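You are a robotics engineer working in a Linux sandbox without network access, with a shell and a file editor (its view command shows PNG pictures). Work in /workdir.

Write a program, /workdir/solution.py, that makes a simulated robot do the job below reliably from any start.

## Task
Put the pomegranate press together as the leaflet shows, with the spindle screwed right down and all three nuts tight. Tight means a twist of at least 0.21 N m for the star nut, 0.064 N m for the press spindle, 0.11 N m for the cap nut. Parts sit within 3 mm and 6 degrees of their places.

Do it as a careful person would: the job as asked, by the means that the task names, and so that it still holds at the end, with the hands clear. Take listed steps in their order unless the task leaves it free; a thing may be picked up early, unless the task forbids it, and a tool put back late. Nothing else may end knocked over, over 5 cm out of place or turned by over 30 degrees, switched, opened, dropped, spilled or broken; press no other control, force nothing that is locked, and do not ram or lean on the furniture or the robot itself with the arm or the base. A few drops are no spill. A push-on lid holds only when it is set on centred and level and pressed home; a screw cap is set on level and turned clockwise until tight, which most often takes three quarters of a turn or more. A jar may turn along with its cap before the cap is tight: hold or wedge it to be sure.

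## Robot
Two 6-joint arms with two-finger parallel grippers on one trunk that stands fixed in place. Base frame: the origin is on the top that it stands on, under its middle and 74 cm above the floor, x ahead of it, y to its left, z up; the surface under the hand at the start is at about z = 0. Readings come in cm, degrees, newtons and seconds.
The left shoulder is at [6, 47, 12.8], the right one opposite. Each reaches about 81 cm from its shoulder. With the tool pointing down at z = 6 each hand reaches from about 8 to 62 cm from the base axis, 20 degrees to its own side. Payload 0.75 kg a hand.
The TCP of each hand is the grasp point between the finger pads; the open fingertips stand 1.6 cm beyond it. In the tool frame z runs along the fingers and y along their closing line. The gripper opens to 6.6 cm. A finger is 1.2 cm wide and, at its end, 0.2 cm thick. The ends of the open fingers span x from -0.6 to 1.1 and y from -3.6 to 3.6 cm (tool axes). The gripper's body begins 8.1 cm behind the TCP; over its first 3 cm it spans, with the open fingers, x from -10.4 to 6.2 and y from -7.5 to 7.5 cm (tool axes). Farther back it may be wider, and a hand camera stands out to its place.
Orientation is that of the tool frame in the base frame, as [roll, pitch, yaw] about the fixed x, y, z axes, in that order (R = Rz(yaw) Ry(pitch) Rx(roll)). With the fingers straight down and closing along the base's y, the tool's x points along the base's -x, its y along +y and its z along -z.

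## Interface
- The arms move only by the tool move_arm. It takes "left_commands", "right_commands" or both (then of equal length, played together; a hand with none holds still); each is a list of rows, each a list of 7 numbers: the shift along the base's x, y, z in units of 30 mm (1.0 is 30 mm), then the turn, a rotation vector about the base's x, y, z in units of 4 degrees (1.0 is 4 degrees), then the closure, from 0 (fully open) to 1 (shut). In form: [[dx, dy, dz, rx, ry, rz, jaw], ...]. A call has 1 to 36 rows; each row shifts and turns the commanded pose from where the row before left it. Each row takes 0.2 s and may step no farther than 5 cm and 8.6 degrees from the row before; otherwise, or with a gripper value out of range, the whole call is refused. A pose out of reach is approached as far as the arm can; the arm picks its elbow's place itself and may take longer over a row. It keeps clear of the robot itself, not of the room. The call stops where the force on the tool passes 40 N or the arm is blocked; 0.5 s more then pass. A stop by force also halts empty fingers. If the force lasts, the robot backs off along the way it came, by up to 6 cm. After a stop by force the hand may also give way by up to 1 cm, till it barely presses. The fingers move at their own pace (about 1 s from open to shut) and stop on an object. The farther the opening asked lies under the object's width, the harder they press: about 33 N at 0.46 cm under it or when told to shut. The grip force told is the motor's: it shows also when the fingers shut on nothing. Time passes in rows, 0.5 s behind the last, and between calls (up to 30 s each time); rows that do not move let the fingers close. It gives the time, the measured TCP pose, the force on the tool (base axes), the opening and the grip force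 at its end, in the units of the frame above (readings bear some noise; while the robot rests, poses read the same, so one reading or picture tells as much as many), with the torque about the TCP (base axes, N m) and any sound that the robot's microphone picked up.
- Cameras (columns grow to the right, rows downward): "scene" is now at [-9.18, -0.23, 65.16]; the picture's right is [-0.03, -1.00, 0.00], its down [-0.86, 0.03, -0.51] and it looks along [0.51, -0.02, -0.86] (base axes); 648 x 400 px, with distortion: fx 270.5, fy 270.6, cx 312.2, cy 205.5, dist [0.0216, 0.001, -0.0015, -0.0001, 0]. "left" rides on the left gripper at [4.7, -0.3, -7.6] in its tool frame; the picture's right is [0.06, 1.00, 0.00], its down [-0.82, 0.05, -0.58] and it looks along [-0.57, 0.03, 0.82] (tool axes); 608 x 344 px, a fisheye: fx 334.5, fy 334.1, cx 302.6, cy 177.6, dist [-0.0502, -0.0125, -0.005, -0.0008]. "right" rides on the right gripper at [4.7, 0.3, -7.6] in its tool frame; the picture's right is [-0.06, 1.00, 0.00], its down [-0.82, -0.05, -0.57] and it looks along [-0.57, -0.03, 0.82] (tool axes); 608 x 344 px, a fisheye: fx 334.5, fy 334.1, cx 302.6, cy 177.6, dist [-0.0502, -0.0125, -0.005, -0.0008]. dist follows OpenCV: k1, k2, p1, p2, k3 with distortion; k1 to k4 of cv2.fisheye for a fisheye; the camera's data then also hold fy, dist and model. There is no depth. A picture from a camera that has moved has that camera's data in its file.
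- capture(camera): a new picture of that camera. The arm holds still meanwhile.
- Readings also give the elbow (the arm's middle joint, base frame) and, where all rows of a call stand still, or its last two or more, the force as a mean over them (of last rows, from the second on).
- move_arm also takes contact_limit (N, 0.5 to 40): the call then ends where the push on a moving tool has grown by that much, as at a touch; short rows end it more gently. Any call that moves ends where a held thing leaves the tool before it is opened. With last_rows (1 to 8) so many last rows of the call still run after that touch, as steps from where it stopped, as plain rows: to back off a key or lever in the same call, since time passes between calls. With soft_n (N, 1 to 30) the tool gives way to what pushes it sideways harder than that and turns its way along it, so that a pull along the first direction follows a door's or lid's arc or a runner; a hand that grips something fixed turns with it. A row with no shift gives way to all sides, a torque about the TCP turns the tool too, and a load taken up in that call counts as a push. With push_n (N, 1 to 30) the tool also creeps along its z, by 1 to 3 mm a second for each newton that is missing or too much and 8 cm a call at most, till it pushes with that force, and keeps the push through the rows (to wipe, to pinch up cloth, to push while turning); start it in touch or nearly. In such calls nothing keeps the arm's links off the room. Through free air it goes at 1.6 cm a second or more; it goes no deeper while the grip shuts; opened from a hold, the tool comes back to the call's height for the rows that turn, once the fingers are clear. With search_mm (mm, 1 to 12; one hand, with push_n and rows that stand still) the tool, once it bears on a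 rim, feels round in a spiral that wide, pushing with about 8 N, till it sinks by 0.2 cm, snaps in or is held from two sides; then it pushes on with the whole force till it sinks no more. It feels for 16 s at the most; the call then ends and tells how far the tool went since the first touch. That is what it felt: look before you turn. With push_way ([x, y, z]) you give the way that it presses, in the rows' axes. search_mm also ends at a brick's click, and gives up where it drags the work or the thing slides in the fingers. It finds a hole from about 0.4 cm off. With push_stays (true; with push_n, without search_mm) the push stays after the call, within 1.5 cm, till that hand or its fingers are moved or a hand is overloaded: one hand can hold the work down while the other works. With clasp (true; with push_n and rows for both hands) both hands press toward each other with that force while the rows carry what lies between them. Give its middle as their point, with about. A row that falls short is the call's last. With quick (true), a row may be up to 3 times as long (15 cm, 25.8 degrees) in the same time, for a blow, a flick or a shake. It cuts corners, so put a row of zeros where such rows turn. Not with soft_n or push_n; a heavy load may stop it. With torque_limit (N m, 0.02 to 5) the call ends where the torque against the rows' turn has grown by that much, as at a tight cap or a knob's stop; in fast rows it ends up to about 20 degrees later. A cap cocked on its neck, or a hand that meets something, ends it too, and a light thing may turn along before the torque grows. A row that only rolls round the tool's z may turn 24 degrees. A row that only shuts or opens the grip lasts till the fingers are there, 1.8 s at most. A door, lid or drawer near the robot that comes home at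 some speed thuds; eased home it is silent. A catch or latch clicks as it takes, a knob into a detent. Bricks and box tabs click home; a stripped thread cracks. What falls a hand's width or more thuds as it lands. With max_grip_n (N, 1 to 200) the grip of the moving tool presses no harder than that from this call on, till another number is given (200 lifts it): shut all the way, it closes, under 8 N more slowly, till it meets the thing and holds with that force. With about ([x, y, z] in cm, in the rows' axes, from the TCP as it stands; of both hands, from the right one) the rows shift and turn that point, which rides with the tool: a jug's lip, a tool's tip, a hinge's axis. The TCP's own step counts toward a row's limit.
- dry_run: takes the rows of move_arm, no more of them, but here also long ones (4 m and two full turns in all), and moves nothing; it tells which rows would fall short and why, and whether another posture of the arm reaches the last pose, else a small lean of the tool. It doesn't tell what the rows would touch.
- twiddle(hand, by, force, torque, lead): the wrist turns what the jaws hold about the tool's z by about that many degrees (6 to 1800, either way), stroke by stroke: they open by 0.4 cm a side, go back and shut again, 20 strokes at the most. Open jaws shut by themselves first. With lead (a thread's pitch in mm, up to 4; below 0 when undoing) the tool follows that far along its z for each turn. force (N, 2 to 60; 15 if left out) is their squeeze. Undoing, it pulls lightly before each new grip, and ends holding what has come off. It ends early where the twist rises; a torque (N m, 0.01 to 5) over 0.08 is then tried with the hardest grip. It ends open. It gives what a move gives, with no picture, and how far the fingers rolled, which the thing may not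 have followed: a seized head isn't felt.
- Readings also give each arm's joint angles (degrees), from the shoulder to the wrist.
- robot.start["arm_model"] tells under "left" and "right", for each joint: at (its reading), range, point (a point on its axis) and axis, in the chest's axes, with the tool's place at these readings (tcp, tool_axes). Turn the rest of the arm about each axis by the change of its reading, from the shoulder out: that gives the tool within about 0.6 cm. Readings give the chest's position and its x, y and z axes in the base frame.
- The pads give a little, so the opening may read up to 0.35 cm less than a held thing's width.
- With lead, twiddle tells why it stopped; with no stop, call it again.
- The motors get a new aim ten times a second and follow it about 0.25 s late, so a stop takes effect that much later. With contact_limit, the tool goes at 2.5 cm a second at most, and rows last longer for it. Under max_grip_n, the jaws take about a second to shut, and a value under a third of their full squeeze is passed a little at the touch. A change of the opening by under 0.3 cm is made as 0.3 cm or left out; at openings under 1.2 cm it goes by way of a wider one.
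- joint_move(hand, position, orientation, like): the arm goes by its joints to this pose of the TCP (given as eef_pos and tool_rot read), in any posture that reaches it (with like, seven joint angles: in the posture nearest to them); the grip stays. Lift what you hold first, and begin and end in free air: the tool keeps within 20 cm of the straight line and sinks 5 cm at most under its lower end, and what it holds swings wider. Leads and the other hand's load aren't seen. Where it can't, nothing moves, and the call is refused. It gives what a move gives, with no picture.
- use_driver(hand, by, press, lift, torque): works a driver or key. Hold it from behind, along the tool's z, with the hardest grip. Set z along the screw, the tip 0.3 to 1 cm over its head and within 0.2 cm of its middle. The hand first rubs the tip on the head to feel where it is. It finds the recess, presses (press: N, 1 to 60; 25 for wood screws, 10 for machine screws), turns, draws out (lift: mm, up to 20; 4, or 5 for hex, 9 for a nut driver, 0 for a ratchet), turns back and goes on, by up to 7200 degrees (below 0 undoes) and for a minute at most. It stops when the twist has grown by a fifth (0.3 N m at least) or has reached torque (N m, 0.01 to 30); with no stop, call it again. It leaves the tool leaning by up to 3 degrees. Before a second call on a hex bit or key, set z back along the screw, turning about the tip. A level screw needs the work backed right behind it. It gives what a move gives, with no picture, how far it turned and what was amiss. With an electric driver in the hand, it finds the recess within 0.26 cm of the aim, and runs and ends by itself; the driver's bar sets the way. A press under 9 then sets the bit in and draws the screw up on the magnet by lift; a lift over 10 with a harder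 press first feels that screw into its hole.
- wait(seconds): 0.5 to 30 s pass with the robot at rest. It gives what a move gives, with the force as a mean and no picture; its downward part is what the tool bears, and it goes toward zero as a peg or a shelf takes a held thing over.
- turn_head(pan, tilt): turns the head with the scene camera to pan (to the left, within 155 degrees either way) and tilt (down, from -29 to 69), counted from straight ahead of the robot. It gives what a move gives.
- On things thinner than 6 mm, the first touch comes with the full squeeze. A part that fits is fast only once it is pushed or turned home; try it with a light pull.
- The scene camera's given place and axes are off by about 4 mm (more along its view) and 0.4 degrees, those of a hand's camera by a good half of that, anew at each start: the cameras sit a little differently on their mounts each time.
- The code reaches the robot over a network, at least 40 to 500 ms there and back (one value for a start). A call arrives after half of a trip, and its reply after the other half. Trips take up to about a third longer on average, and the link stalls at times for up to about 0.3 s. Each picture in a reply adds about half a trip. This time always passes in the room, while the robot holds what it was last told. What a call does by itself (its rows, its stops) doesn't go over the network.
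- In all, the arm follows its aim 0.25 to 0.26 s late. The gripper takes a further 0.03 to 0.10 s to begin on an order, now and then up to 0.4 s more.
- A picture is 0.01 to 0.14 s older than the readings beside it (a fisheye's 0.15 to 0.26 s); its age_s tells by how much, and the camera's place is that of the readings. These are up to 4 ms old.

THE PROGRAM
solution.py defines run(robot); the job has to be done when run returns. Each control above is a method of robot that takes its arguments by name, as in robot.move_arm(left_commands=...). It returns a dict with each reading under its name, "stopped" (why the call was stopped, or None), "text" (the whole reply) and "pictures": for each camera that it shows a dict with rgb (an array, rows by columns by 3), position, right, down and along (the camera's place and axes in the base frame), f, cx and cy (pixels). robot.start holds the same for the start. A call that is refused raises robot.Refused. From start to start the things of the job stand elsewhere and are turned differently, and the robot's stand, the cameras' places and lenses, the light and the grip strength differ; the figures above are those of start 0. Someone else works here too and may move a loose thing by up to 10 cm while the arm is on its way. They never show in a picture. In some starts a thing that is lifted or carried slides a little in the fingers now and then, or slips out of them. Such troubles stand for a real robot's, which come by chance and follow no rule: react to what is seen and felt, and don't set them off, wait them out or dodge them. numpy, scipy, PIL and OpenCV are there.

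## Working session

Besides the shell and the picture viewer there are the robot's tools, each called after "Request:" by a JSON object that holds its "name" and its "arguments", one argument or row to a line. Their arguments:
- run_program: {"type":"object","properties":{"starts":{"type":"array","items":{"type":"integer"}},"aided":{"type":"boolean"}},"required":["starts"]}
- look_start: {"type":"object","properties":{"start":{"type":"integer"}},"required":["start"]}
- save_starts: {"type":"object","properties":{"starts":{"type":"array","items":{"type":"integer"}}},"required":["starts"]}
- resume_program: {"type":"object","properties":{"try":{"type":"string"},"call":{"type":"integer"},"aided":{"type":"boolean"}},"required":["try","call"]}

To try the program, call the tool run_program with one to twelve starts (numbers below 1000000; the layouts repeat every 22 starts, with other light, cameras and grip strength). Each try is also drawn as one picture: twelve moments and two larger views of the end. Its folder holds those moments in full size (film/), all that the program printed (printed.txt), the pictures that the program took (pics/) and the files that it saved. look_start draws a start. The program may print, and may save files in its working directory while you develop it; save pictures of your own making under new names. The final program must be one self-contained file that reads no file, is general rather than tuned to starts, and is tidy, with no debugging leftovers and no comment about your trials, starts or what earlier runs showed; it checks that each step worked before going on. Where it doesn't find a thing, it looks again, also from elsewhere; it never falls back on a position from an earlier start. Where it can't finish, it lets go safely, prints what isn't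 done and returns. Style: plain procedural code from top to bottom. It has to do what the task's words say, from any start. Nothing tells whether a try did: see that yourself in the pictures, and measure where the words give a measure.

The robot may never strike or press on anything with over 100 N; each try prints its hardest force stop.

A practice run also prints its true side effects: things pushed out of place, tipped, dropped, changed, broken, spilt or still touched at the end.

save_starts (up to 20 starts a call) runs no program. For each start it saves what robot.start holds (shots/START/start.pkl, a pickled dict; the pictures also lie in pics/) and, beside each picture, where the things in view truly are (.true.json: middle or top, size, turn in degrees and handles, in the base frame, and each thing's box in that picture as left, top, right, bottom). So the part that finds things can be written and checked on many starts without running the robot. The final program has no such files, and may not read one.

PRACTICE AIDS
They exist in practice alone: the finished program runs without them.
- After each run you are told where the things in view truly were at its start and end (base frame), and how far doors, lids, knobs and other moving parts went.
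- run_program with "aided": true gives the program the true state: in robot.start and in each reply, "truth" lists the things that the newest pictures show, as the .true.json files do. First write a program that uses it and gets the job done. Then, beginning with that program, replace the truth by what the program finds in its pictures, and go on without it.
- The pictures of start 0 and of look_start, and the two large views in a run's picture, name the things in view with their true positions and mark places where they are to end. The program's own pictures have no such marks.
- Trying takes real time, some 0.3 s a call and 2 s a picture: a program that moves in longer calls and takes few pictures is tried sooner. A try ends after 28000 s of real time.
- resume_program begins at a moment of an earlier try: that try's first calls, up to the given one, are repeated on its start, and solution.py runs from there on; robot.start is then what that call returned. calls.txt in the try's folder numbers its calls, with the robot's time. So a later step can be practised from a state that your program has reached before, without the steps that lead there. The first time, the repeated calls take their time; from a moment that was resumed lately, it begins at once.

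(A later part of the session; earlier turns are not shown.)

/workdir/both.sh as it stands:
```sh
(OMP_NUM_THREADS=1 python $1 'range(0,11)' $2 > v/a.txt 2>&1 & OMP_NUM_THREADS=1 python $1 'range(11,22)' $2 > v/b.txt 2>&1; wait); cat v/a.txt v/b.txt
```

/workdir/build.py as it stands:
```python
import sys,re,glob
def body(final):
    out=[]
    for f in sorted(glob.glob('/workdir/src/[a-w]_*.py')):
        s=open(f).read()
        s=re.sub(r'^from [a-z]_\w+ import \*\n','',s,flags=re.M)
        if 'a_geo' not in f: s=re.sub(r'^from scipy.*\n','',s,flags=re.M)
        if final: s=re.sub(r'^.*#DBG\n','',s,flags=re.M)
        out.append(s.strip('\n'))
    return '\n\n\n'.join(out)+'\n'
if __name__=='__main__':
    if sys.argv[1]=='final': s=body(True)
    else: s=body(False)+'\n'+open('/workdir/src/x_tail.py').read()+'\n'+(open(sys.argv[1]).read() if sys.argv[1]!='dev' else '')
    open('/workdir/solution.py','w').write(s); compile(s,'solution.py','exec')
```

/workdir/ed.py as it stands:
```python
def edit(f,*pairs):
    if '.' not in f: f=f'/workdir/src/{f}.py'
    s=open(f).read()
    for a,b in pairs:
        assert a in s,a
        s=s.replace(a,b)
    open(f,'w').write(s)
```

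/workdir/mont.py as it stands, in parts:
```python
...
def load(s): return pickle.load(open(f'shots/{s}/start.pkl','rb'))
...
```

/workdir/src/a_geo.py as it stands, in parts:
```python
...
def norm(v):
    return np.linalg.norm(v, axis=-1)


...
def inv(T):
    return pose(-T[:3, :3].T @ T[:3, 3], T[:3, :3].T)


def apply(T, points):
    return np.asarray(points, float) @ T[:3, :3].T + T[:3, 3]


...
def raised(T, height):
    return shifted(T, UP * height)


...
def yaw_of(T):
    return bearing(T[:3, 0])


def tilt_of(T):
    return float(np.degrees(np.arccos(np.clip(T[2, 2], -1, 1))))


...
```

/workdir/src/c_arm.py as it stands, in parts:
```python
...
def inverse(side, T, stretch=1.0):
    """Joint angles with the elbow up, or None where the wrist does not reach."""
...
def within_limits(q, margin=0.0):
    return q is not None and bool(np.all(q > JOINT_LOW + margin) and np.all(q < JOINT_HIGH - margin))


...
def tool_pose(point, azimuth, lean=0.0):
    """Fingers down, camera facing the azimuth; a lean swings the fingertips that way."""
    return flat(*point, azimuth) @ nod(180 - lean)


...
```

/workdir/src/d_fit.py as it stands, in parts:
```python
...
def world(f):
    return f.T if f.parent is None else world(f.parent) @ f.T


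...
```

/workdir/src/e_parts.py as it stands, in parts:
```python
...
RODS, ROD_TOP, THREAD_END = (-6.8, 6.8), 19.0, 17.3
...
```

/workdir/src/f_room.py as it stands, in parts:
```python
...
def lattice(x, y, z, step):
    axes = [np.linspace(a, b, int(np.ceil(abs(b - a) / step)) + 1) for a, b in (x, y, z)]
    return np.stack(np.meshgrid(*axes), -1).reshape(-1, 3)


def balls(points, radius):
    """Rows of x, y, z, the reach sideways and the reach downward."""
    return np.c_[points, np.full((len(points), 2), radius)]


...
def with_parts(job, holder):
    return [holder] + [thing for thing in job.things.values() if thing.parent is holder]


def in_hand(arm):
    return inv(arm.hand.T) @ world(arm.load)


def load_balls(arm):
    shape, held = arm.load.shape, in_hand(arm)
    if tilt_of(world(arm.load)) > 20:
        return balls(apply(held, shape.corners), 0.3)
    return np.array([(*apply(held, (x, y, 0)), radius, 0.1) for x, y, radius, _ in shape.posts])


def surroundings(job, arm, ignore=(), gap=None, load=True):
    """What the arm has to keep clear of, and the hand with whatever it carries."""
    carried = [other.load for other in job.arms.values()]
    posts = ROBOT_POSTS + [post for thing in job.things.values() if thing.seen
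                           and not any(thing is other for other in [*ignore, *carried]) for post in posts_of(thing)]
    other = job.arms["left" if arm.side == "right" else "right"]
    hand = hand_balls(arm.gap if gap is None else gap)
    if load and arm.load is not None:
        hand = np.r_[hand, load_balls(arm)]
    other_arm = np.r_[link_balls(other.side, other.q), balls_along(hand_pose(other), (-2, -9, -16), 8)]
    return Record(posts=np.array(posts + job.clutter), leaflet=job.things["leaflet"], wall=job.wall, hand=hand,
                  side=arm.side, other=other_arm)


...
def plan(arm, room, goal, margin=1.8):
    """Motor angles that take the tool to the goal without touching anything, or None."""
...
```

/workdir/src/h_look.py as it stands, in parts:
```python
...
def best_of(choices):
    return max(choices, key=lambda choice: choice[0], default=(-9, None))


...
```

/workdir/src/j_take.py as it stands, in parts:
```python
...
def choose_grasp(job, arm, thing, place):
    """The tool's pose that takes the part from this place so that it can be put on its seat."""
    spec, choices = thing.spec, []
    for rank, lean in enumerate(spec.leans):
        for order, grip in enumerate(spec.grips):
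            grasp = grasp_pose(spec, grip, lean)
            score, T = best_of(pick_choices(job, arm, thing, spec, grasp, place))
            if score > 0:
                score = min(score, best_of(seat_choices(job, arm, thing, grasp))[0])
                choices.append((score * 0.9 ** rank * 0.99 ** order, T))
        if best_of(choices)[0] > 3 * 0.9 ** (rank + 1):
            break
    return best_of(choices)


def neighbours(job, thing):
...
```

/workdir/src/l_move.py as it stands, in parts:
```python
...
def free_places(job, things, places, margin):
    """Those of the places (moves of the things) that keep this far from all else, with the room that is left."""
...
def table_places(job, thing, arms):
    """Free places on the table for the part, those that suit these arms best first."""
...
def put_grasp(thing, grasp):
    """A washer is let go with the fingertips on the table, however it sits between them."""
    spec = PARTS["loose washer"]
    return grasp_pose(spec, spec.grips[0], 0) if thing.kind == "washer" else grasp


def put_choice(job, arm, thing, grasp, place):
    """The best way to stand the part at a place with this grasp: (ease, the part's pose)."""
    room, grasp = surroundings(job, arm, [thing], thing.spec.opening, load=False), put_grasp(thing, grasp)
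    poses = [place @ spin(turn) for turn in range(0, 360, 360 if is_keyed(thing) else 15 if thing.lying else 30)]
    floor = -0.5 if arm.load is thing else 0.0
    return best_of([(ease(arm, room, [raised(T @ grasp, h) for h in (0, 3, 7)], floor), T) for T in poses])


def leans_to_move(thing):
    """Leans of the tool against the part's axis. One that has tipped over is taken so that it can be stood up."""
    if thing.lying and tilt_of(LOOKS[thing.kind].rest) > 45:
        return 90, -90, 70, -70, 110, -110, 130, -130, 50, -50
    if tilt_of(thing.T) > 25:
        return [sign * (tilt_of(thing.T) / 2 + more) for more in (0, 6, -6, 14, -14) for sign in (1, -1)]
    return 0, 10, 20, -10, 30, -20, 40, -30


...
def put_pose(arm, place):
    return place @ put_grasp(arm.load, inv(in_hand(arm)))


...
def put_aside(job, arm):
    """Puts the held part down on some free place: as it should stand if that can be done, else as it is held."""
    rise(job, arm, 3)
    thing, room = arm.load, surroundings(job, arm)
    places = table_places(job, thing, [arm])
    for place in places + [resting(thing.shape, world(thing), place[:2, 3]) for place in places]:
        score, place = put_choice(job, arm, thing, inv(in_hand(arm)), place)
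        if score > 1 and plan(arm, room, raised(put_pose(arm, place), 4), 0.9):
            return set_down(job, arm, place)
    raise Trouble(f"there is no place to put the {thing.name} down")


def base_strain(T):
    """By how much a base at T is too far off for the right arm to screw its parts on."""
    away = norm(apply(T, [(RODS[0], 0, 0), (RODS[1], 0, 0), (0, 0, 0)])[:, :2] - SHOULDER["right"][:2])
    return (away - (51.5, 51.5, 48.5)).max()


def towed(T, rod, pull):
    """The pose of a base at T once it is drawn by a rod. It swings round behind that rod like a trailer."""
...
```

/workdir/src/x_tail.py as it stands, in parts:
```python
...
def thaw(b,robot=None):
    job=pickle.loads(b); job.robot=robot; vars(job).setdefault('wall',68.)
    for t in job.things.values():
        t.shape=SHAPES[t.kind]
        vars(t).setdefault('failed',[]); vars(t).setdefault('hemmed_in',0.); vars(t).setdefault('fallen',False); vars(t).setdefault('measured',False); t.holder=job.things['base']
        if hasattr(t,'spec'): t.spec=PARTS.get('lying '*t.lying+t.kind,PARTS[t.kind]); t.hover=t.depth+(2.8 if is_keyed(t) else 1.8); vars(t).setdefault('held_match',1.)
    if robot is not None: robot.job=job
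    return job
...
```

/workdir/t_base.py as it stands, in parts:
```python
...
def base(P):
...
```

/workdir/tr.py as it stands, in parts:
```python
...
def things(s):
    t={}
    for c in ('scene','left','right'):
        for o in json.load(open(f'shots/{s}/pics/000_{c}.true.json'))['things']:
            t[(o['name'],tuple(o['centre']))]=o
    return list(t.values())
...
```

```bash
cd /workdir; cat > p5.py <<'E'
from ed import edit
edit('f_room',("""def load_balls(arm):
    shape, held = arm.load.shape, in_hand(arm)
    if tilt_of(world(arm.load)) > 20:
        return balls(apply(held, shape.corners), 0.3)
    return np.array([(*apply(held, (x, y, 0)), radius, 0.1) for x, y, radius, _ in shape.posts])
""","""def load_balls(thing, held):
    if tilt_of(world(thing)) > 20:
        return balls(apply(held, thing.shape.corners), 0.3)
    return np.array([(*apply(held, (x, y, 0)), radius, 0.1) for x, y, radius, _ in thing.shape.posts])
"""),("load_balls(arm)]","load_balls(arm.load, in_hand(arm))]"))
edit('l_move',("""def leans_to_move(thing):""","""def can_carry(job, arm, thing, grasp, place):
    \"\"\"Whether the arm, with the part in this grasp, has a free way to just over the place.\"\"\"
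    room = surroundings(job, arm, [thing], thing.spec.width, load=False)
    room.hand = np.r_[room.hand, load_balls(thing, inv(grasp))]
    return plan(arm, room, raised(place @ put_grasp(thing, grasp), 4), 1.2) is not None


def leans_to_move(thing):"""),
("""        if score > 0:
            choices.append((min(score, choose_grasp(job, taker, thing, there)[0]), (spec, T, there)))
            if choices[-1][0] > 2.2 - 0.05 * len(choices):
                break
    return best_of(choices)
""","""        if score > 0:
            score = min(score, choose_grasp(job, taker, thing, there)[0])
            better = score > max(best_of(choices)[0], 0) and can_carry(job, giver, thing, inv(thing.T) @ T, there)
            choices.append((score if better else -9, (spec, T, there)))
            if best_of(choices)[0] > 2.2 - 0.05 * len(choices):
                break
    return best_of(choices)
"""),
("""    thing, room = arm.load, surroundings(job, arm)
    places = table_places(job, thing, [arm])
""","""    thing, grasp = arm.load, inv(in_hand(arm))
    places = table_places(job, thing, [arm])
"""),
("""        score, place = put_choice(job, arm, thing, inv(in_hand(arm)), place)
        if score > 1 and plan(arm, room, raised(put_pose(arm, place), 4), 0.9):
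""","""        score, place = put_choice(job, arm, thing, grasp, place)
        if score > 1 and can_carry(job, arm, thing, grasp, place):
"""))
E
PYTHONPATH=/workdir python p5.py; grep -n "load_balls" src/*.py; sh both.sh ghost.py
```

```text
src/f_room.py:61:def load_balls(thing, held):
src/f_room.py:75:        hand = np.r_[hand, load_balls(arm.load, in_hand(arm))]
src/l_move.py:57:    room.hand = np.r_[room.hand, load_balls(thing, inv(grasp))]
0 22 1398 ['pan -9 l1.58(0.2 ', 'plunger -9 l2.0(1.6 ', 'spindle -9 r2.09(1.1 ', 'grip -9 r1.52(5.6 ']
1 28 1342 ['pan -0.58 l1.74(0.2 ', 'disc -9 l2.41(5.4 ', 'washer 1 0.27 r-9(1.6 ']
2 15 1257 ['grip -9 r1.43(5.6 ']
3 13 1235 ['plunger -9 l2.0(1.6 ']
4 14 1231 ['pan -9 l1.64(0.2 ']
5 28 1326 ['pan -0.6 l1.65(0.2 ', 'spindle 0.09 r2.04(1.1 ', 'grip -9 r1.74(5.6 ']
6 14 1273 ['pan -9 l1.68(0.2 ']
7 15 1307 ["DRAG cup [' -6.8 [-2.  0.  0.']-1.6", 'disc -9 l2.41(5.4 ', 'grip -9 r1.4(5.6 ']
8 17 1359 ['disc -9 l2.41(5.4 ', 'basket -9 l3.0(0.2 ', 'plunger -9 l2.0(1.6 ']
9 14 1221 ['spindle -9 r2.23(1.1 ']
10 17 1318 ['pan -9 l1.69(0.2 ', 'disc -9 l2.41(5.4 ']
11 16 1283 ['pan -9 l1.69(0.2 ', 'grip -9 r1.43(5.6 ']
12 21 1384 ["DRAG cup [' -6.8 [-7. -2.  0.']-0.9", 'pan -9 l1.64(0.2 ', 'spindle -9 r2.1(1.1 ', 'grip -9 r1.43(5.6 ']
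13 25 1469 ["DRAG cup [' -6.8 [-3. -1.  0.']-1.2", 'pan -9 l1.74(0.2 ', 'disc -9 l2.41(5.4 ', 'plunger -9 l2.0(1.6 ', 'spindle -9 r2.15(2.6 ']
14 27 1341 ['pan -0.79 l1.69(0.2 ', 'spindle 0.14 r2.29(1.1 ', 'grip -9 r1.63(5.6 ']
15 22 1448 ["DRAG cup [' -6.8 [-3. -3.  0.']-1.6", 'pan -9 l1.66(0.2 ', 'disc -9 l2.41(5.4 ', 'plunger -9 l2.0(1.6 ', 'cap -9 r1.43(2.2 ']
16 34 1450 ["DRAG cup [' -6.8 [-3. -5.  0.']-1.5", 'pan -9 l1.7(0.2 ', 'disc -9 l2.41(5.4 ', 'plunger -9 l2.0(1.6 ', 'spindle -9 r0.36(1.1 ']
17 16 1319 ['pan -0.58 l1.69(0.2 ', 'disc -9 l2.41(5.4 ']
18 18 1381 ["DRAG cup [' -6.8 [-1. -4.  0.']-1.5", 'pan -9 l1.69(0.2 ', 'disc -9 l2.41(5.4 ', 'grip -9 r1.42(5.6 ']
19 15 1322 ['pan -9 l1.68(0.2 ', 'disc -9 l2.41(5.4 ']
20 24 1417 ['pan -9 l1.67(0.2 ', 'disc -9 l2.41(5.4 ', "DRAG plunger [' 6.8 [-9. -3.  0.']-1.6", 'spindle -9 r2.17(2.6 ']
21 15 1288 ['disc -9 l2.41(5.4 ', 'cap -9 r1.12(2.2 ']
```

```bash
cd /workdir; cat > q56.py <<'E'
import sys; sys.argv=['x','[]']
exec(open('rp.py').read())
for k in (20,):
    job=thaw(open(f'v/job{k}.pkl','rb').read()); base=job.things['base']
    print(k,base.T[:2,3],yaw_of(base.T),base_strain(base.T), apply(base.T,[(x,0,0) for x in RODS]), base.shape.posts)
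    for n,t in job.things.items(): print(' ',n,world(t)[:2,3].round(1),t.seen)
    res=[]
    for rod, pull in itertools.product(RODS, lattice((-14, 6), (-14, 6), (0, 0), 1)):
        goal = towed(base.T, rod, pull)
        f=free_places(job,[base],[goal@inv(base.T)],-9)
        res.append((round(base_strain(goal),1),round(f[0][0],1),rod,pull[:2].tolist()))
    print(sorted([r for r in res if r[1]>0.3])[:10]); print(sorted([r for r in res if r[0]<-0.7],key=lambda r:-r[1])[:10])
E
python q56.py; ls shots | head -30; python -c "
import cv2
im=cv2.imread(sorted(__import__('glob').glob('shots/20/pics/*scene.png'))[0]); cv2.imwrite('v/o.png',cv2.resize(im,None,fx=2,fy=2,interpolation=cv2.INTER_CUBIC))"
```

```text
20 [40.37 -5.19] -1.3639368263095781 7.056149620757104 [[33.57 -5.03  0.07]
 [47.16 -5.35  0.11]] [(0, 0, 3.4, 6.2), (0, -7.5, 5, 1.7), (-4.6, -3, 5, 1.4), (-4.6, 1.2, 5, 1.4), (4.6, -3, 5, 1.4), (4.6, 1.2, 5, 1.4), (-6.8, 0, 1, 6.2), (-6.8, 0, 0.4, 19.0), (6.8, 0, 1, 6.2), (6.8, 0, 0.4, 19.0)]
  base [40.4 -5.2] True
  leaflet [56.1 11. ] True
  rack [ 47.6 -34.9] True
  cup [ 18.6 -16.7] True
  catcher [ 22.4 -42.1] True
  pan [41.4 21.2] True
  disc [ 8.3 17.2] True
  basket [24.4 -5.2] True
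  plunger [19.5  5.7] True
  tube 1 [ 47.7 -24.4] True
  tube 2 [ 47.6 -29.4] True
  bar [ 15.7 -31.4] True
  washer 1 [ 47.5 -40.2] True
  washer 2 [ 47.5 -44.8] True
  star 1 [ 37.3 -26.8] True
  star 2 [ 30.8 -23.1] True
  spindle [74.  0.] False
  grip [ 33.2 -35.7] True
  cap [ 30.7 -49.5] True
[(-0.1, 0.5, 6.8, [-4.0, -8.0]), (0.1, 0.4, 6.8, [-3.0, -10.0]), (0.2, 0.5, -6.8, [-6.0, -10.0]), (0.2, 0.7, 6.8, [-4.0, -7.0]), (0.4, 0.7, 6.8, [-3.0, -9.0]), (0.5, 0.5, 6.8, [-4.0, -6.0]), (0.5, 0.6, 6.8, [-2.0, -11.0]), (0.6, 1.0, 6.8, [-3.0, -8.0]), (0.8, 0.6, -6.8, [-5.0, -10.0]), (0.8, 0.9, 6.8, [-2.0, -10.0])]
[(-2.3, 0.1, -6.8, [-9.0, -11.0]), (-0.8, 0.1, 6.8, [-5.0, -8.0]), (-1.7, -0.2, -6.8, [-8.0, -11.0]), (-1.1, -0.2, 6.8, [-5.0, -9.0]), (-1.1, -0.3, -6.8, [-7.0, -11.0]), (-1.1, -0.3, -6.8, [-8.0, -10.0]), (-0.9, -0.4, 6.8, [-4.0, -11.0]), (-1.7, -0.5, -6.8, [-9.0, -10.0]), (-1.3, -0.5, 6.8, [-5.0, -10.0]), (-1.8, -0.5, 6.8, [-6.0, -9.0])]
0
1
10
11
12
13
14
15
16
17
18
19
2
20
21
22
23
24
25
26
27
28
29
3
30
31
32
33
34
35
```

View /workdir/v/o.png

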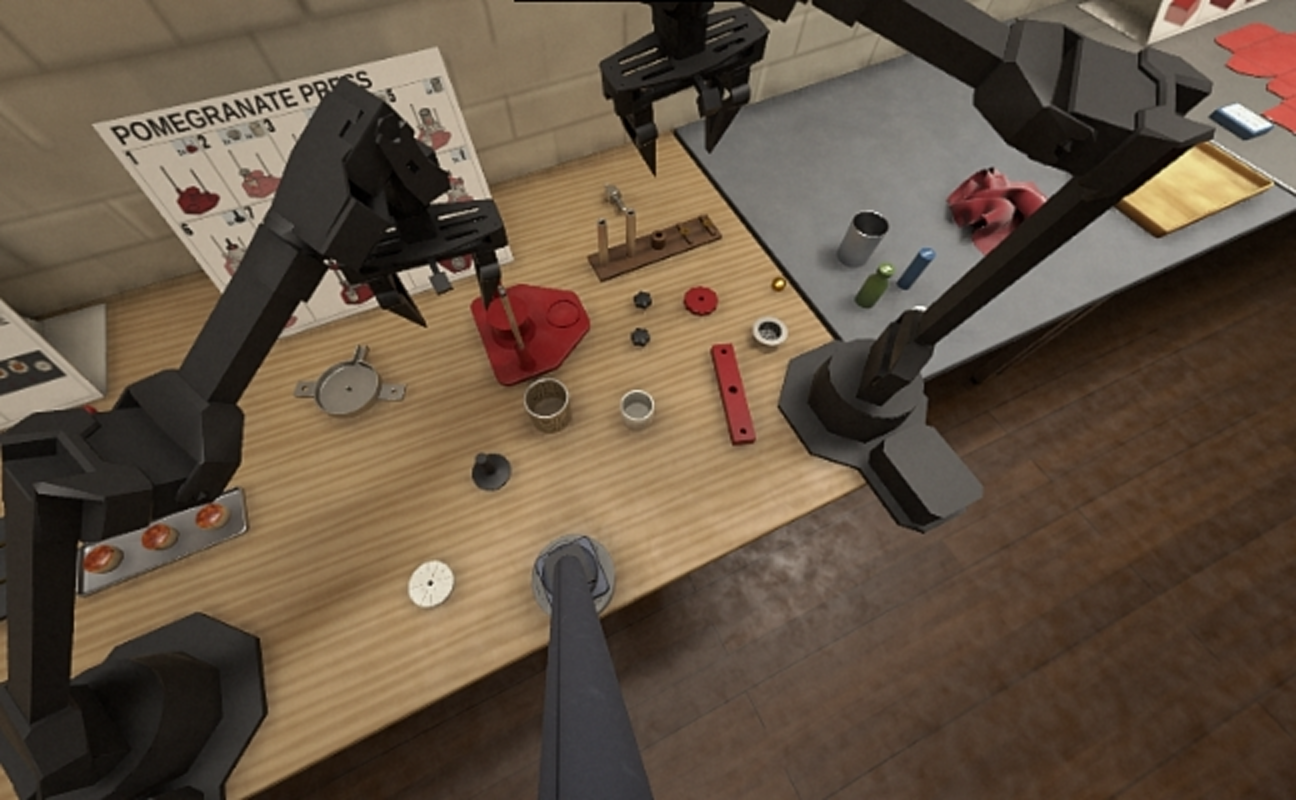

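```bash
cd /workdir; for f in runs/03[3-9]_*/log.txt runs/04*_*/log.txt; do awk -v f=$f '/^== /{s=$2" "$3} /dragged/{print f, "after", s, $0}' $f; done | cut -c1-200; ls runs | tail -50 | tr '\n' ' '
```

```text
runs/033_start189/log.txt after    dragged -6.8 [-2. -1.  0.] [ 35.58  -9.03 -77.57] [ 34.25  -9.66 -69.12] 0.48 [ 34.2   -9.53 -69.1 ] -0.6647541399025201
runs/034_start205/log.txt after plunger call   dragged -6.8 [-2.  0.  0.] [ 40.97 -16.39 -95.76] [ 39.75 -16.49 -88.6 ] 0.44 [ 39.81 -16.37 -88.7 ] -1.1654187695288343
runs/034_start210/log.txt after plunger call   dragged -6.8 [-6. -2.  0.] [ 39.22  -8.75 -85.24] [ 35.65  -9.91 -63.02] 0.47 [ 35.63  -9.78 -63.1 ] -0.7182391605395466
runs/034_start211/log.txt after plunger call   dragged -6.8 [-2. -1.  0.] [ 35.83  -9.43 -78.05] [ 34.51  -9.89 -69.56] 0.36 [ 34.58  -9.89 -65.07] -1.1616975328863433
runs/034_start213/log.txt after plunger call   dragged -6.8 [-2. -3.  0.] [  32.18   -7.69 -103.74] [  30.12  -10.33 -101.89] 0.34 [  30.68  -10.32 -102.22] -0.9086628934085752
runs/034_start214/log.txt after plunger call   dragged -6.8 [-2. -5.  0.] [ 35.75  -6.42 -93.54] [ 33.47 -10.67 -90.29] 0.37 [ 33.82 -10.42 -86.32] -0.21471119230032087
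runs/034_start218/log.txt after plunger call   dragged 6.8 [-7. -2.  0.] [40.4  -7.2  -3.59] [34.78 -9.52 -9.23] 0.35 [ 35.26  -8.92 -12.25] -0.2051777913300441
runs/036_start201/log.txt after    dragged 0 [-2. -2.  0.] [ 39.18 -12.02 -88.52] [ 37.44 -14.18 -88.52] 0.43 [ 37.5  -14.12 -90.12] -0.8248557635881468
runs/037_start227/log.txt after plunger call   dragged -6.8 [-1. -1.  0.] [ 40.44 -16.03 -95.59] [ 39.43 -16.34 -90.23] 0.41 [ 39.48 -16.33 -89.56] -1.29113742295619
runs/038_start232/log.txt after pan call   dragged -6.8 [-4. -3.  0.] [ 39.44  -9.02 -85.63] [ 36.62 -11.11 -69.56] 0.35 [ 36.58 -10.87 -69.64] -0.48310274023817357
runs/038_start233/log.txt after pan call   dragged -6.8 [-1. -2.  0.] [ 36.24  -9.54 -78.  ] [ 35.14 -10.86 -71.58] 0.45 [ 35.09 -10.69 -71.59] -0.9585372887128543
runs/038_start235/log.txt after pan call   dragged -6.8 [-2. -3.  0.] [  31.88   -7.42 -103.82] [  29.84  -10.54 -104.21] 0.46 [  29.85  -10.42 -104.17] -1.355359491412564
runs/038_start236/log.txt after pan call   dragged -6.8 [-3. -5.  0.] [ 35.26  -6.03 -92.35] [ 32.39 -10.74 -84.95] 0.45 [ 32.38 -10.7  -84.96] -1.29506094303526
runs/038_start238/log.txt after pan call   dragged -6.8 [-2. -3.  0.] [ 32.98  -6.43 -82.72] [ 31.36  -9.02 -75.07] 0.41 [ 31.17  -8.41 -75.02] -0.6391004694198656
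runs/038_start240/log.txt after pan call   dragged 6.8 [-4. -7.  0.] [39.49 -6.34 -1.63] [ 36.72 -10.98 -28.75] 0.41 [ 36.82 -11.04 -28.75] -1.1405309730704118
runs/041_start276/log.txt after pan call   dragged -6.8 [-6. -2.  0.] [ 38.88  -8.6  -85.11] [ 35.43  -9.73 -63.67] 0.42 [ 35.47  -9.58 -63.84] -0.5596359756905116
runs/041_start277/log.txt after pan call   dragged -6.8 [-2. -1.  0.] [ 36.18  -9.61 -77.75] [ 34.83 -10.15 -69.07] 0.49 [ 34.75  -9.93 -69.1 ] -0.7249338622149963
runs/041_start279/log.txt after pan call   dragged -6.8 [-2. -3.  0.] [  31.14   -6.88 -102.88] [  29.23   -9.95 -103.49] 0.51 [  29.21   -9.76 -103.35] -1.1318125959514163
runs/041_start280/log.txt after pan call   dragged -6.8 [-3. -5.  0.] [ 35.54  -6.27 -92.69] [ 32.77 -10.91 -86.18] 0.42 [ 32.71 -10.71 -86.1 ] -1.0568835964178973
runs/041_start282/log.txt after pan call   dragged -6.8 [-2. -3.  0.] [ 33.85  -6.9  -83.47] [ 32.26  -9.3  -76.02] 0.44 [ 32.14  -8.97 -75.96] -0.5991974999205141
runs/041_start284/log.txt after pan call   dragged 6.8 [-4. -6.  0.] [39.59 -6.37 -2.44] [ 37.09 -10.49 -26.52] 0.52 [ 37.23 -10.52 -26.45] -0.48376228969217294
runs/041_start284/log.txt after pan call   dragged 6.8 [-1. -1.  0.] [ 37.48 -10.1  -31.02] [ 37.14 -10.94 -36.94] 0.42 [ 37.07 -10.92 -37.01] -0.8873264252285367
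034_start203 034_start205 034_start207 034_start210 034_start211 034_start213 034_start214 034_start216 034_start218 035_start216 036_start201 037_start219 037_start220 037_start221 037_start222 037_start223 037_start224 037_start225 037_start226 037_start227 037_start228 037_start229 037_start230 038_start231 038_start232 038_start233 038_start234 038_start235 038_start236 038_start237 038_start238 038_start239 038_start240 038_start241 038_start242 039_start234 040_start234 041_start264 041_start265 041_start269 041_start272 041_start276 041_start277 041_start278 041_start279 041_start280 041_start282 041_start284 041_start285 042_start277 
```

```bash
cd /workdir; cat src/c_arm.py | head -70; cat > q57.py <<'E'
exec(open('rp.py').read())
for z,ds in ((23.1,(50.5,51.5,52,52.5,53,53.5,54)),(26.5,(47.5,48.5,49,49.5,50,50.5,51))):
    for d in ds:
        q=inverse('right',tool_pose((6+d,-47,z),0)); print(z,d,None if q is None else q.round(), q is not None and within_limits(q))
E
python q57.py
```

```text
from a_geo import *
# ---------------------------------------------------------------- arm geometry

UPPER_ARM, FOREARM, WRIST_TO_TCP, CRANK = 30.594, 30.0, 19.97, 11.25
SHOULDER = {"left": np.array([6.0, 47.0, 12.8]), "right": np.array([6.0, -47.0, 12.8])}
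JOINT_LOW = np.array([-165.0, -98, 5, -120, 6, -170])
JOINT_HIGH = np.array([165.0, 66, 172, 120, 123.5, 170])
JOINT_MIDDLE = np.array([0.0, 0, 90, 0, 85, 0])


def nod(degrees):
    c, s = np.cos(np.radians(degrees)), np.sin(np.radians(degrees))
    return np.array([[c, 0, s, 0], [0, 1, 0, 0], [-s, 0, c, 0], [0, 0, 0, 1.0]])


def arm_links(side, q):
    """Frames of the upper arm, the forearm and the tool."""
    upper = pose(SHOULDER[side]) @ spin(q[0]) @ nod(q[1] + CRANK)
    fore = upper @ pose(UP * UPPER_ARM) @ nod(q[2] - CRANK)
    return upper, fore, fore @ pose(UP * FOREARM) @ spin(q[3]) @ nod(q[4]) @ spin(q[5]) @ pose(UP * WRIST_TO_TCP)


def forward(side, q):
    return arm_links(side, q)[2]


def inverse(side, T, stretch=1.0):
    """Joint angles with the elbow up, or None where the wrist does not reach."""
    wrist = T[:3, 3] - T[:3, 2] * WRIST_TO_TCP - SHOULDER[side]
    cosine = (wrist @ wrist - UPPER_ARM ** 2 - FOREARM ** 2) / (2 * UPPER_ARM * FOREARM)
    if abs(cosine) > stretch:
        return None
    bend = np.arccos(np.clip(cosine, -1, 1))
    rise = np.arctan2(norm(wrist[:2]), wrist[2]) - np.arctan2(FOREARM * np.sin(bend), UPPER_ARM + FOREARM * cosine)
    waist, rise, bend = bearing(wrist), np.degrees(rise), np.degrees(bend)
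    M = (spin(waist) @ nod(rise + bend)).T @ T
    return np.array([waist, rise - CRANK, bend + CRANK, bearing(M[:2, 2]), tilt_of(M), bearing((-M[2, 0], M[2, 1]))])


def within_limits(q, margin=0.0):
    return q is not None and bool(np.all(q > JOINT_LOW + margin) and np.all(q < JOINT_HIGH - margin))


def true_pose(arm, q):
    """Where the tool really is at these motor angles."""
    return forward(arm.side, q + arm.errors[:6] + arm.errors[6:] * (q - JOINT_MIDDLE) / 100)


def hand_pose(arm):
    return true_pose(arm, arm.q)


def motor_angles(arm, T):
    q = inverse(arm.side, T)
    if q is None:
        return None
    return JOINT_MIDDLE + (q - arm.errors[:6] - JOINT_MIDDLE) / (1 + arm.errors[6:] / 100)


def tool_pose(point, azimuth, lean=0.0):
    """Fingers down, camera facing the azimuth; a lean swings the fingertips that way."""
    return flat(*point, azimuth) @ nod(180 - lean)


def read_pose(reply, side):
    turn = Rotation.from_euler("xyz", reply[side + "_tool_rot"], degrees=True)
    return pose(reply[side + "_eef_pos"], turn.as_matrix())
23.1 50.5 [  0.  34.  39.   0. 107.   0.] True
23.1 51.5 [  0.  39.  31.   0. 111.   0.] True
23.1 52 [  0.  42.  25.   0. 113.   0.] True
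23.1 52.5 None False
23.1 53 None False
23.1 53.5 None False
23.1 54 None False
26.5 47.5 [  0.  27.  43.   0. 109.   0.] True
26.5 48.5 [  0.  31.  37.   0. 112.   0.] True
26.5 49 [  0.  33.  34.   0. 113.   0.] True
26.5 49.5 [  0.  36.  29.   0. 115.   0.] True
26.5 50 [  0.  39.  23.   0. 118.   0.] True
26.5 50.5 None False
26.5 51 None False
```

```bash
cd /workdir; cat > p6.py <<'E'
from ed import edit
edit('l_move',("""        goal = towed(base.T, rod, pull)
        if base_strain(goal) < -0.7:
            for gap, move in free_places(job, with_parts(job, base), [goal @ inv(base.T)], 0.3):
                drags.append((norm((goal - base.T)[:3, 3]) + abs(yaw_of(move)) / 6 - min(gap, 2.5), rod, pull, move))
""","""        goal = towed(base.T, rod, pull)
        if base_strain(goal) < 0:
            for gap, move in free_places(job, with_parts(job, base), [goal @ inv(base.T)], 0.3):
                cost = norm((goal - base.T)[:3, 3]) + abs(yaw_of(move)) / 6 + 4 * max(base_strain(goal), -1)
                drags.append((cost - min(gap, 2.5), rod, pull, move))
"""),
("""def draw_base_near(job, arm, leeway):
    \"\"\"Slides the base nearer where it stands too far off by more than the leeway.\"\"\"""","""def draw_base_near(job, arm):
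    \"\"\"Slides the base nearer if it stands too far off and there is room for that.\"\"\""""),
("base_strain(base.T) > leeway and","base_strain(base.T) > 0 and"))
edit('m_run',("draw_base_near(job, arm, 0)","draw_base_near(job, arm)"))
E
PYTHONPATH=/workdir python p6.py; cat src/x_tail.py; OMP_NUM_THREADS=1 python ghost.py '[7,12,13,20]' > v/a.txt & OMP_NUM_THREADS=1 python ghost.py '[15,16,18]'; wait; cat v/a.txt
```

```text
import pickle, os, sys, time, numpy as np
np.set_printoptions(precision=2,suppress=True,linewidth=250)
np.set_printoptions(legacy='1.25')
NAMES={'press base':'base','juice cup':'cup','seed catcher':'catcher','juice pan':'pan','drain disc':'disc','press basket':'basket','press plunger':'plunger','spacer tube':'tube','crossbar':'bar','washer':'washer','star nut':'star','press spindle':'spindle','hand grip':'grip','cap nut':'cap'}
def truth_pose(o):
    k=NAMES[o['name']]; c=np.array(o['centre']); T=flat(*c,o['yaw'])@pose(R=rot((o['tilt'],0,0)))
    return T@pose((0,{'base':3.4,'pan':1.58}.get(k,0),-o['size'][2]/2))
def truth_things(truth):
    out={}
    for o in truth or []:
        if o['name'] in NAMES:
            k=NAMES[o['name']]; n=k
            if k in('tube','washer','star'): n=k+(' 2' if k+' 1' in out else ' 1')
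            out[n]=truth_pose(o)
    return out
class Spy:
    "records calls and pictures"
    def __init__(s,robot): s.r=robot; s.start=robot.start; s.Refused=robot.Refused; s.log=[]; s.n=0; s.last=robot.start; s.truth=robot.start.get('truth'); s.known=truth_things(s.truth); s.job=None; os.makedirs('shots',exist_ok=True)
    def __getattr__(s,name):
        def call(**kw):
            if s.last.get('time',0)>CAP[0]: raise SystemError('dev time cap')
            r=getattr(s.r,name)(**kw)
            if 'time' in r and 'left_eef_pos' in r: s.last=r
            for c,p in (r.get('pictures') or {}).items():
                s.truth=r.get('truth'); s.known.update(truth_things(s.truth)); p=dict(p); p['rgb']=cv2.imencode('.jpg',p['rgb'],[1,97,cv2.IMWRITE_JPEG_SAMPLING_FACTOR,0x111111])[1]
                pickle.dump(dict(cam=c,pic=p,truth=r.get('truth'),call=len(s.log)+1,job=frozen(s.job),state={k:v for k,v in s.last.items() if k not in('pictures','text','truth')}),open(f'shots/{s.n:03d}.pkl','wb')); s.n+=1; SHOT[0]=s.n-1
            s.log.append((name,kw,{k:v for k,v in r.items() if k not in('pictures','truth')}))
            extra=[l for l in r.get('text','').split('\n') if any(w in l for w in ('sound','heard','thud','crack','click'))] if name!='capture' else []
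            if (r.get('stopped') and 'torque_limit' not in kw) or extra: print('  !!',len(s.log),name,r.get('stopped'),extra)
            return r
        return call
    def save(s,**extra): pickle.dump(dict(log=s.log,**extra),open('data.pkl','wb'))
SHOT=[0]; CAP=[3100]
def debug_trouble(job,th=None):
    if th is None: return
    B=job.robot.known.get('base'); n=len(job.robot.log); open(f'state_t{n}.pkl','wb').write(frozen(job))
    print('  ? call',n,'shot',SHOT[0],'t',job.reply.get('time'),'est',world(th)[:3,3],[(P[:3,3].round(1).tolist(),round(tilt_of(P))) for m,P in job.robot.known.items() if m.split()[0]==th.kind])
def frozen(job):
    if job is None: return None
    r,rep=job.robot,job.reply; job.robot=None; job.reply={k:v for k,v in rep.items() if k not in('pictures','truth')}
    for t in job.things.values(): t.shape=None
    b=pickle.dumps(job); job.robot,job.reply=r,rep
    for t in job.things.values(): t.shape=SHAPES[t.kind]
    return b
def thaw(b,robot=None):
    job=pickle.loads(b); job.robot=robot; vars(job).setdefault('wall',68.)
    for t in job.things.values():
        t.shape=SHAPES[t.kind]
        vars(t).setdefault('failed',[]); vars(t).setdefault('hemmed_in',0.); vars(t).setdefault('fallen',False); vars(t).setdefault('measured',False); t.holder=job.things['base']
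        if hasattr(t,'spec'): t.spec=PARTS.get('lying '*t.lying+t.kind,PARTS[t.kind]); t.hover=t.depth+(2.8 if is_keyed(t) else 1.8); vars(t).setdefault('held_match',1.)
    if robot is not None: robot.job=job
    return job
def mark(job,name):
    open(f'state_{name}.pkl','wb').write(frozen(job)); print(f'== {name} call {len(job.robot.log)} shot {SHOT[0]} t={job.reply.get("time")}',flush=True)
def restore(robot,run,name): return thaw(open(f'/workdir/runs/{run}/state_{name}.pkl','rb').read(),robot)

_search=search
def draw(view,bodies,solids,tag):
    if not view.lens.fisheye: return
    im=cv2.resize((255*(view.rgb[:,:,::-1]/255.)**.75).astype(np.uint8),None,fx=1.5,fy=1.5,interpolation=cv2.INTER_CUBIC) if not hasattr(view,'im') else view.im
    for b in bodies:
        e=visible_edges(view,b,list(bodies)+list(solids))
        if not len(e.index): continue
        find_edges(e,2); w=edge_errors(e,1.0)[2]
        for p,ww in zip(e.pixels,w): cv2.circle(im,tuple(np.round(((p+.5)*1.5-.5)*16).astype(int)),16,(0,255,0) if ww>.15 else (255,0,255),-1,cv2.LINE_AA,4)
    if not hasattr(view,'im'): view.no=SHOT[0]; view.tag=''
    view.im=im; view.tag+=tag+' '; o=im[::-1,::-1].copy(); cv2.putText(o,f'{view.no} {view.tag}',(4,16),0,.6,(0,255,255),1)
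    os.makedirs('fits',exist_ok=True); cv2.imwrite(f'fits/{view.no:03d}.jpg',o,[1,85])
def search(view,body,bodies,solids,*a,**k):
    m=_search(view,body,bodies,solids,*a,**k); draw(view,bodies,solids,f"{getattr(bodies[0],'name','')} {m:.2f}"); return m
def nearest_true(job,th):
    T=truth_things(job.robot.truth); B=job.robot.known.get('base'); est=inv(job.things['base'].T)@world(th)
    c=[inv(B)@P for n,P in T.items() if n.split()[0]==th.kind and B is not None]
    return (min(c,key=lambda P:norm(P[:3,3]-est[:3,3])) if c else None),est
def truly(job,th):
    P,est=nearest_true(job,th); B=job.robot.known.get('base')
    return '' if P is None else f'| true {P[:3,3]} tilt {tilt_of(P):.0f} yaw {yaw_of(P):.0f} base {as_six(B)[[0,1,5]].round(1)}'
def debug_truth(job,arm):
    th=arm.load; P,est=nearest_true(job,th)
    if P is not None:
        mid=(0,0,th.shape.corners[:,2].max()/2)
        print('  est-true (mid)',apply(est,mid)-apply(P,mid),'tilt',round(tilt_of(est),1),round(tilt_of(P),1),'yaw',round(wrap(2*(yaw_of(est)-yaw_of(P)))/2,1) if is_keyed(th) else '')
_new_job=new_job; _run=run
def new_job(robot):
    job=_new_job(robot)
    if isinstance(robot,Spy): robot.job=job
    return job
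def logged(f,robot):
    "runs f with prints going to log.txt; only a digest is printed"
    import io,contextlib,traceback
    robot=Spy(robot)
    with open('log.txt','w',buffering=1) as out, contextlib.redirect_stdout(out):
        try: f(robot)
        except Exception: print('CRASH',traceback.format_exc()[-900:])
    robot.save(); L=open('log.txt').read().split('\n'); last=[l for l in L if l.startswith('==')][-1:]
    print(last,[l[:70] for l in L if l.startswith(('Trouble','CRASH','Not','The'))][:8])
def run(robot): logged(_run,robot)
15 17 1448 ["DRAG cup [' -6.8 [-3. -3.  0.']-1.6", 'pan -9 l1.66(0.2 ', 'disc -9 l2.41(5.4 ', 'plunger -9 l2.0(1.6 ', 'cap -9 r1.43(2.2 ']
16 25 1450 ["DRAG cup [' -6.8 [-3. -5.  0.']-1.5", 'pan -9 l1.7(0.2 ', 'disc -9 l2.41(5.4 ', 'plunger -9 l2.0(1.6 ', 'spindle -9 r0.36(1.1 ']
18 14 1381 ["DRAG cup [' -6.8 [-1. -4.  0.']-1.5", 'pan -9 l1.69(0.2 ', 'disc -9 l2.41(5.4 ', 'grip -9 r1.42(5.6 ']
7 11 1307 ["DRAG cup [' -6.8 [-2.  0.  0.']-1.6", 'disc -9 l2.41(5.4 ', 'grip -9 r1.4(5.6 ']
12 16 1383 ["DRAG cup [' -6.8 [-6. -3.  0.']-1.5", 'pan -9 l1.64(0.2 ', 'spindle -9 r2.1(1.1 ', 'grip -9 r1.43(5.6 ']
13 19 1464 ["DRAG cup [' -6.8 [-2. -2.  0.']-1.6", 'pan -9 l1.74(0.2 ', 'disc -9 l2.41(5.4 ', 'plunger -9 l2.0(1.6 ', 'spindle -9 r2.19(2.6 ']
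20 16 1427 ["DRAG cup [' 6.8 [-4. -8.  0.']-0.4", 'pan -9 l1.66(0.2 ', 'disc -9 l2.41(5.4 ', 'spindle -9 r2.29(2.6 ']
```

```bash
cd /workdir; python build.py dev; cp -r src old/src_043
```

```text
(no output)
```

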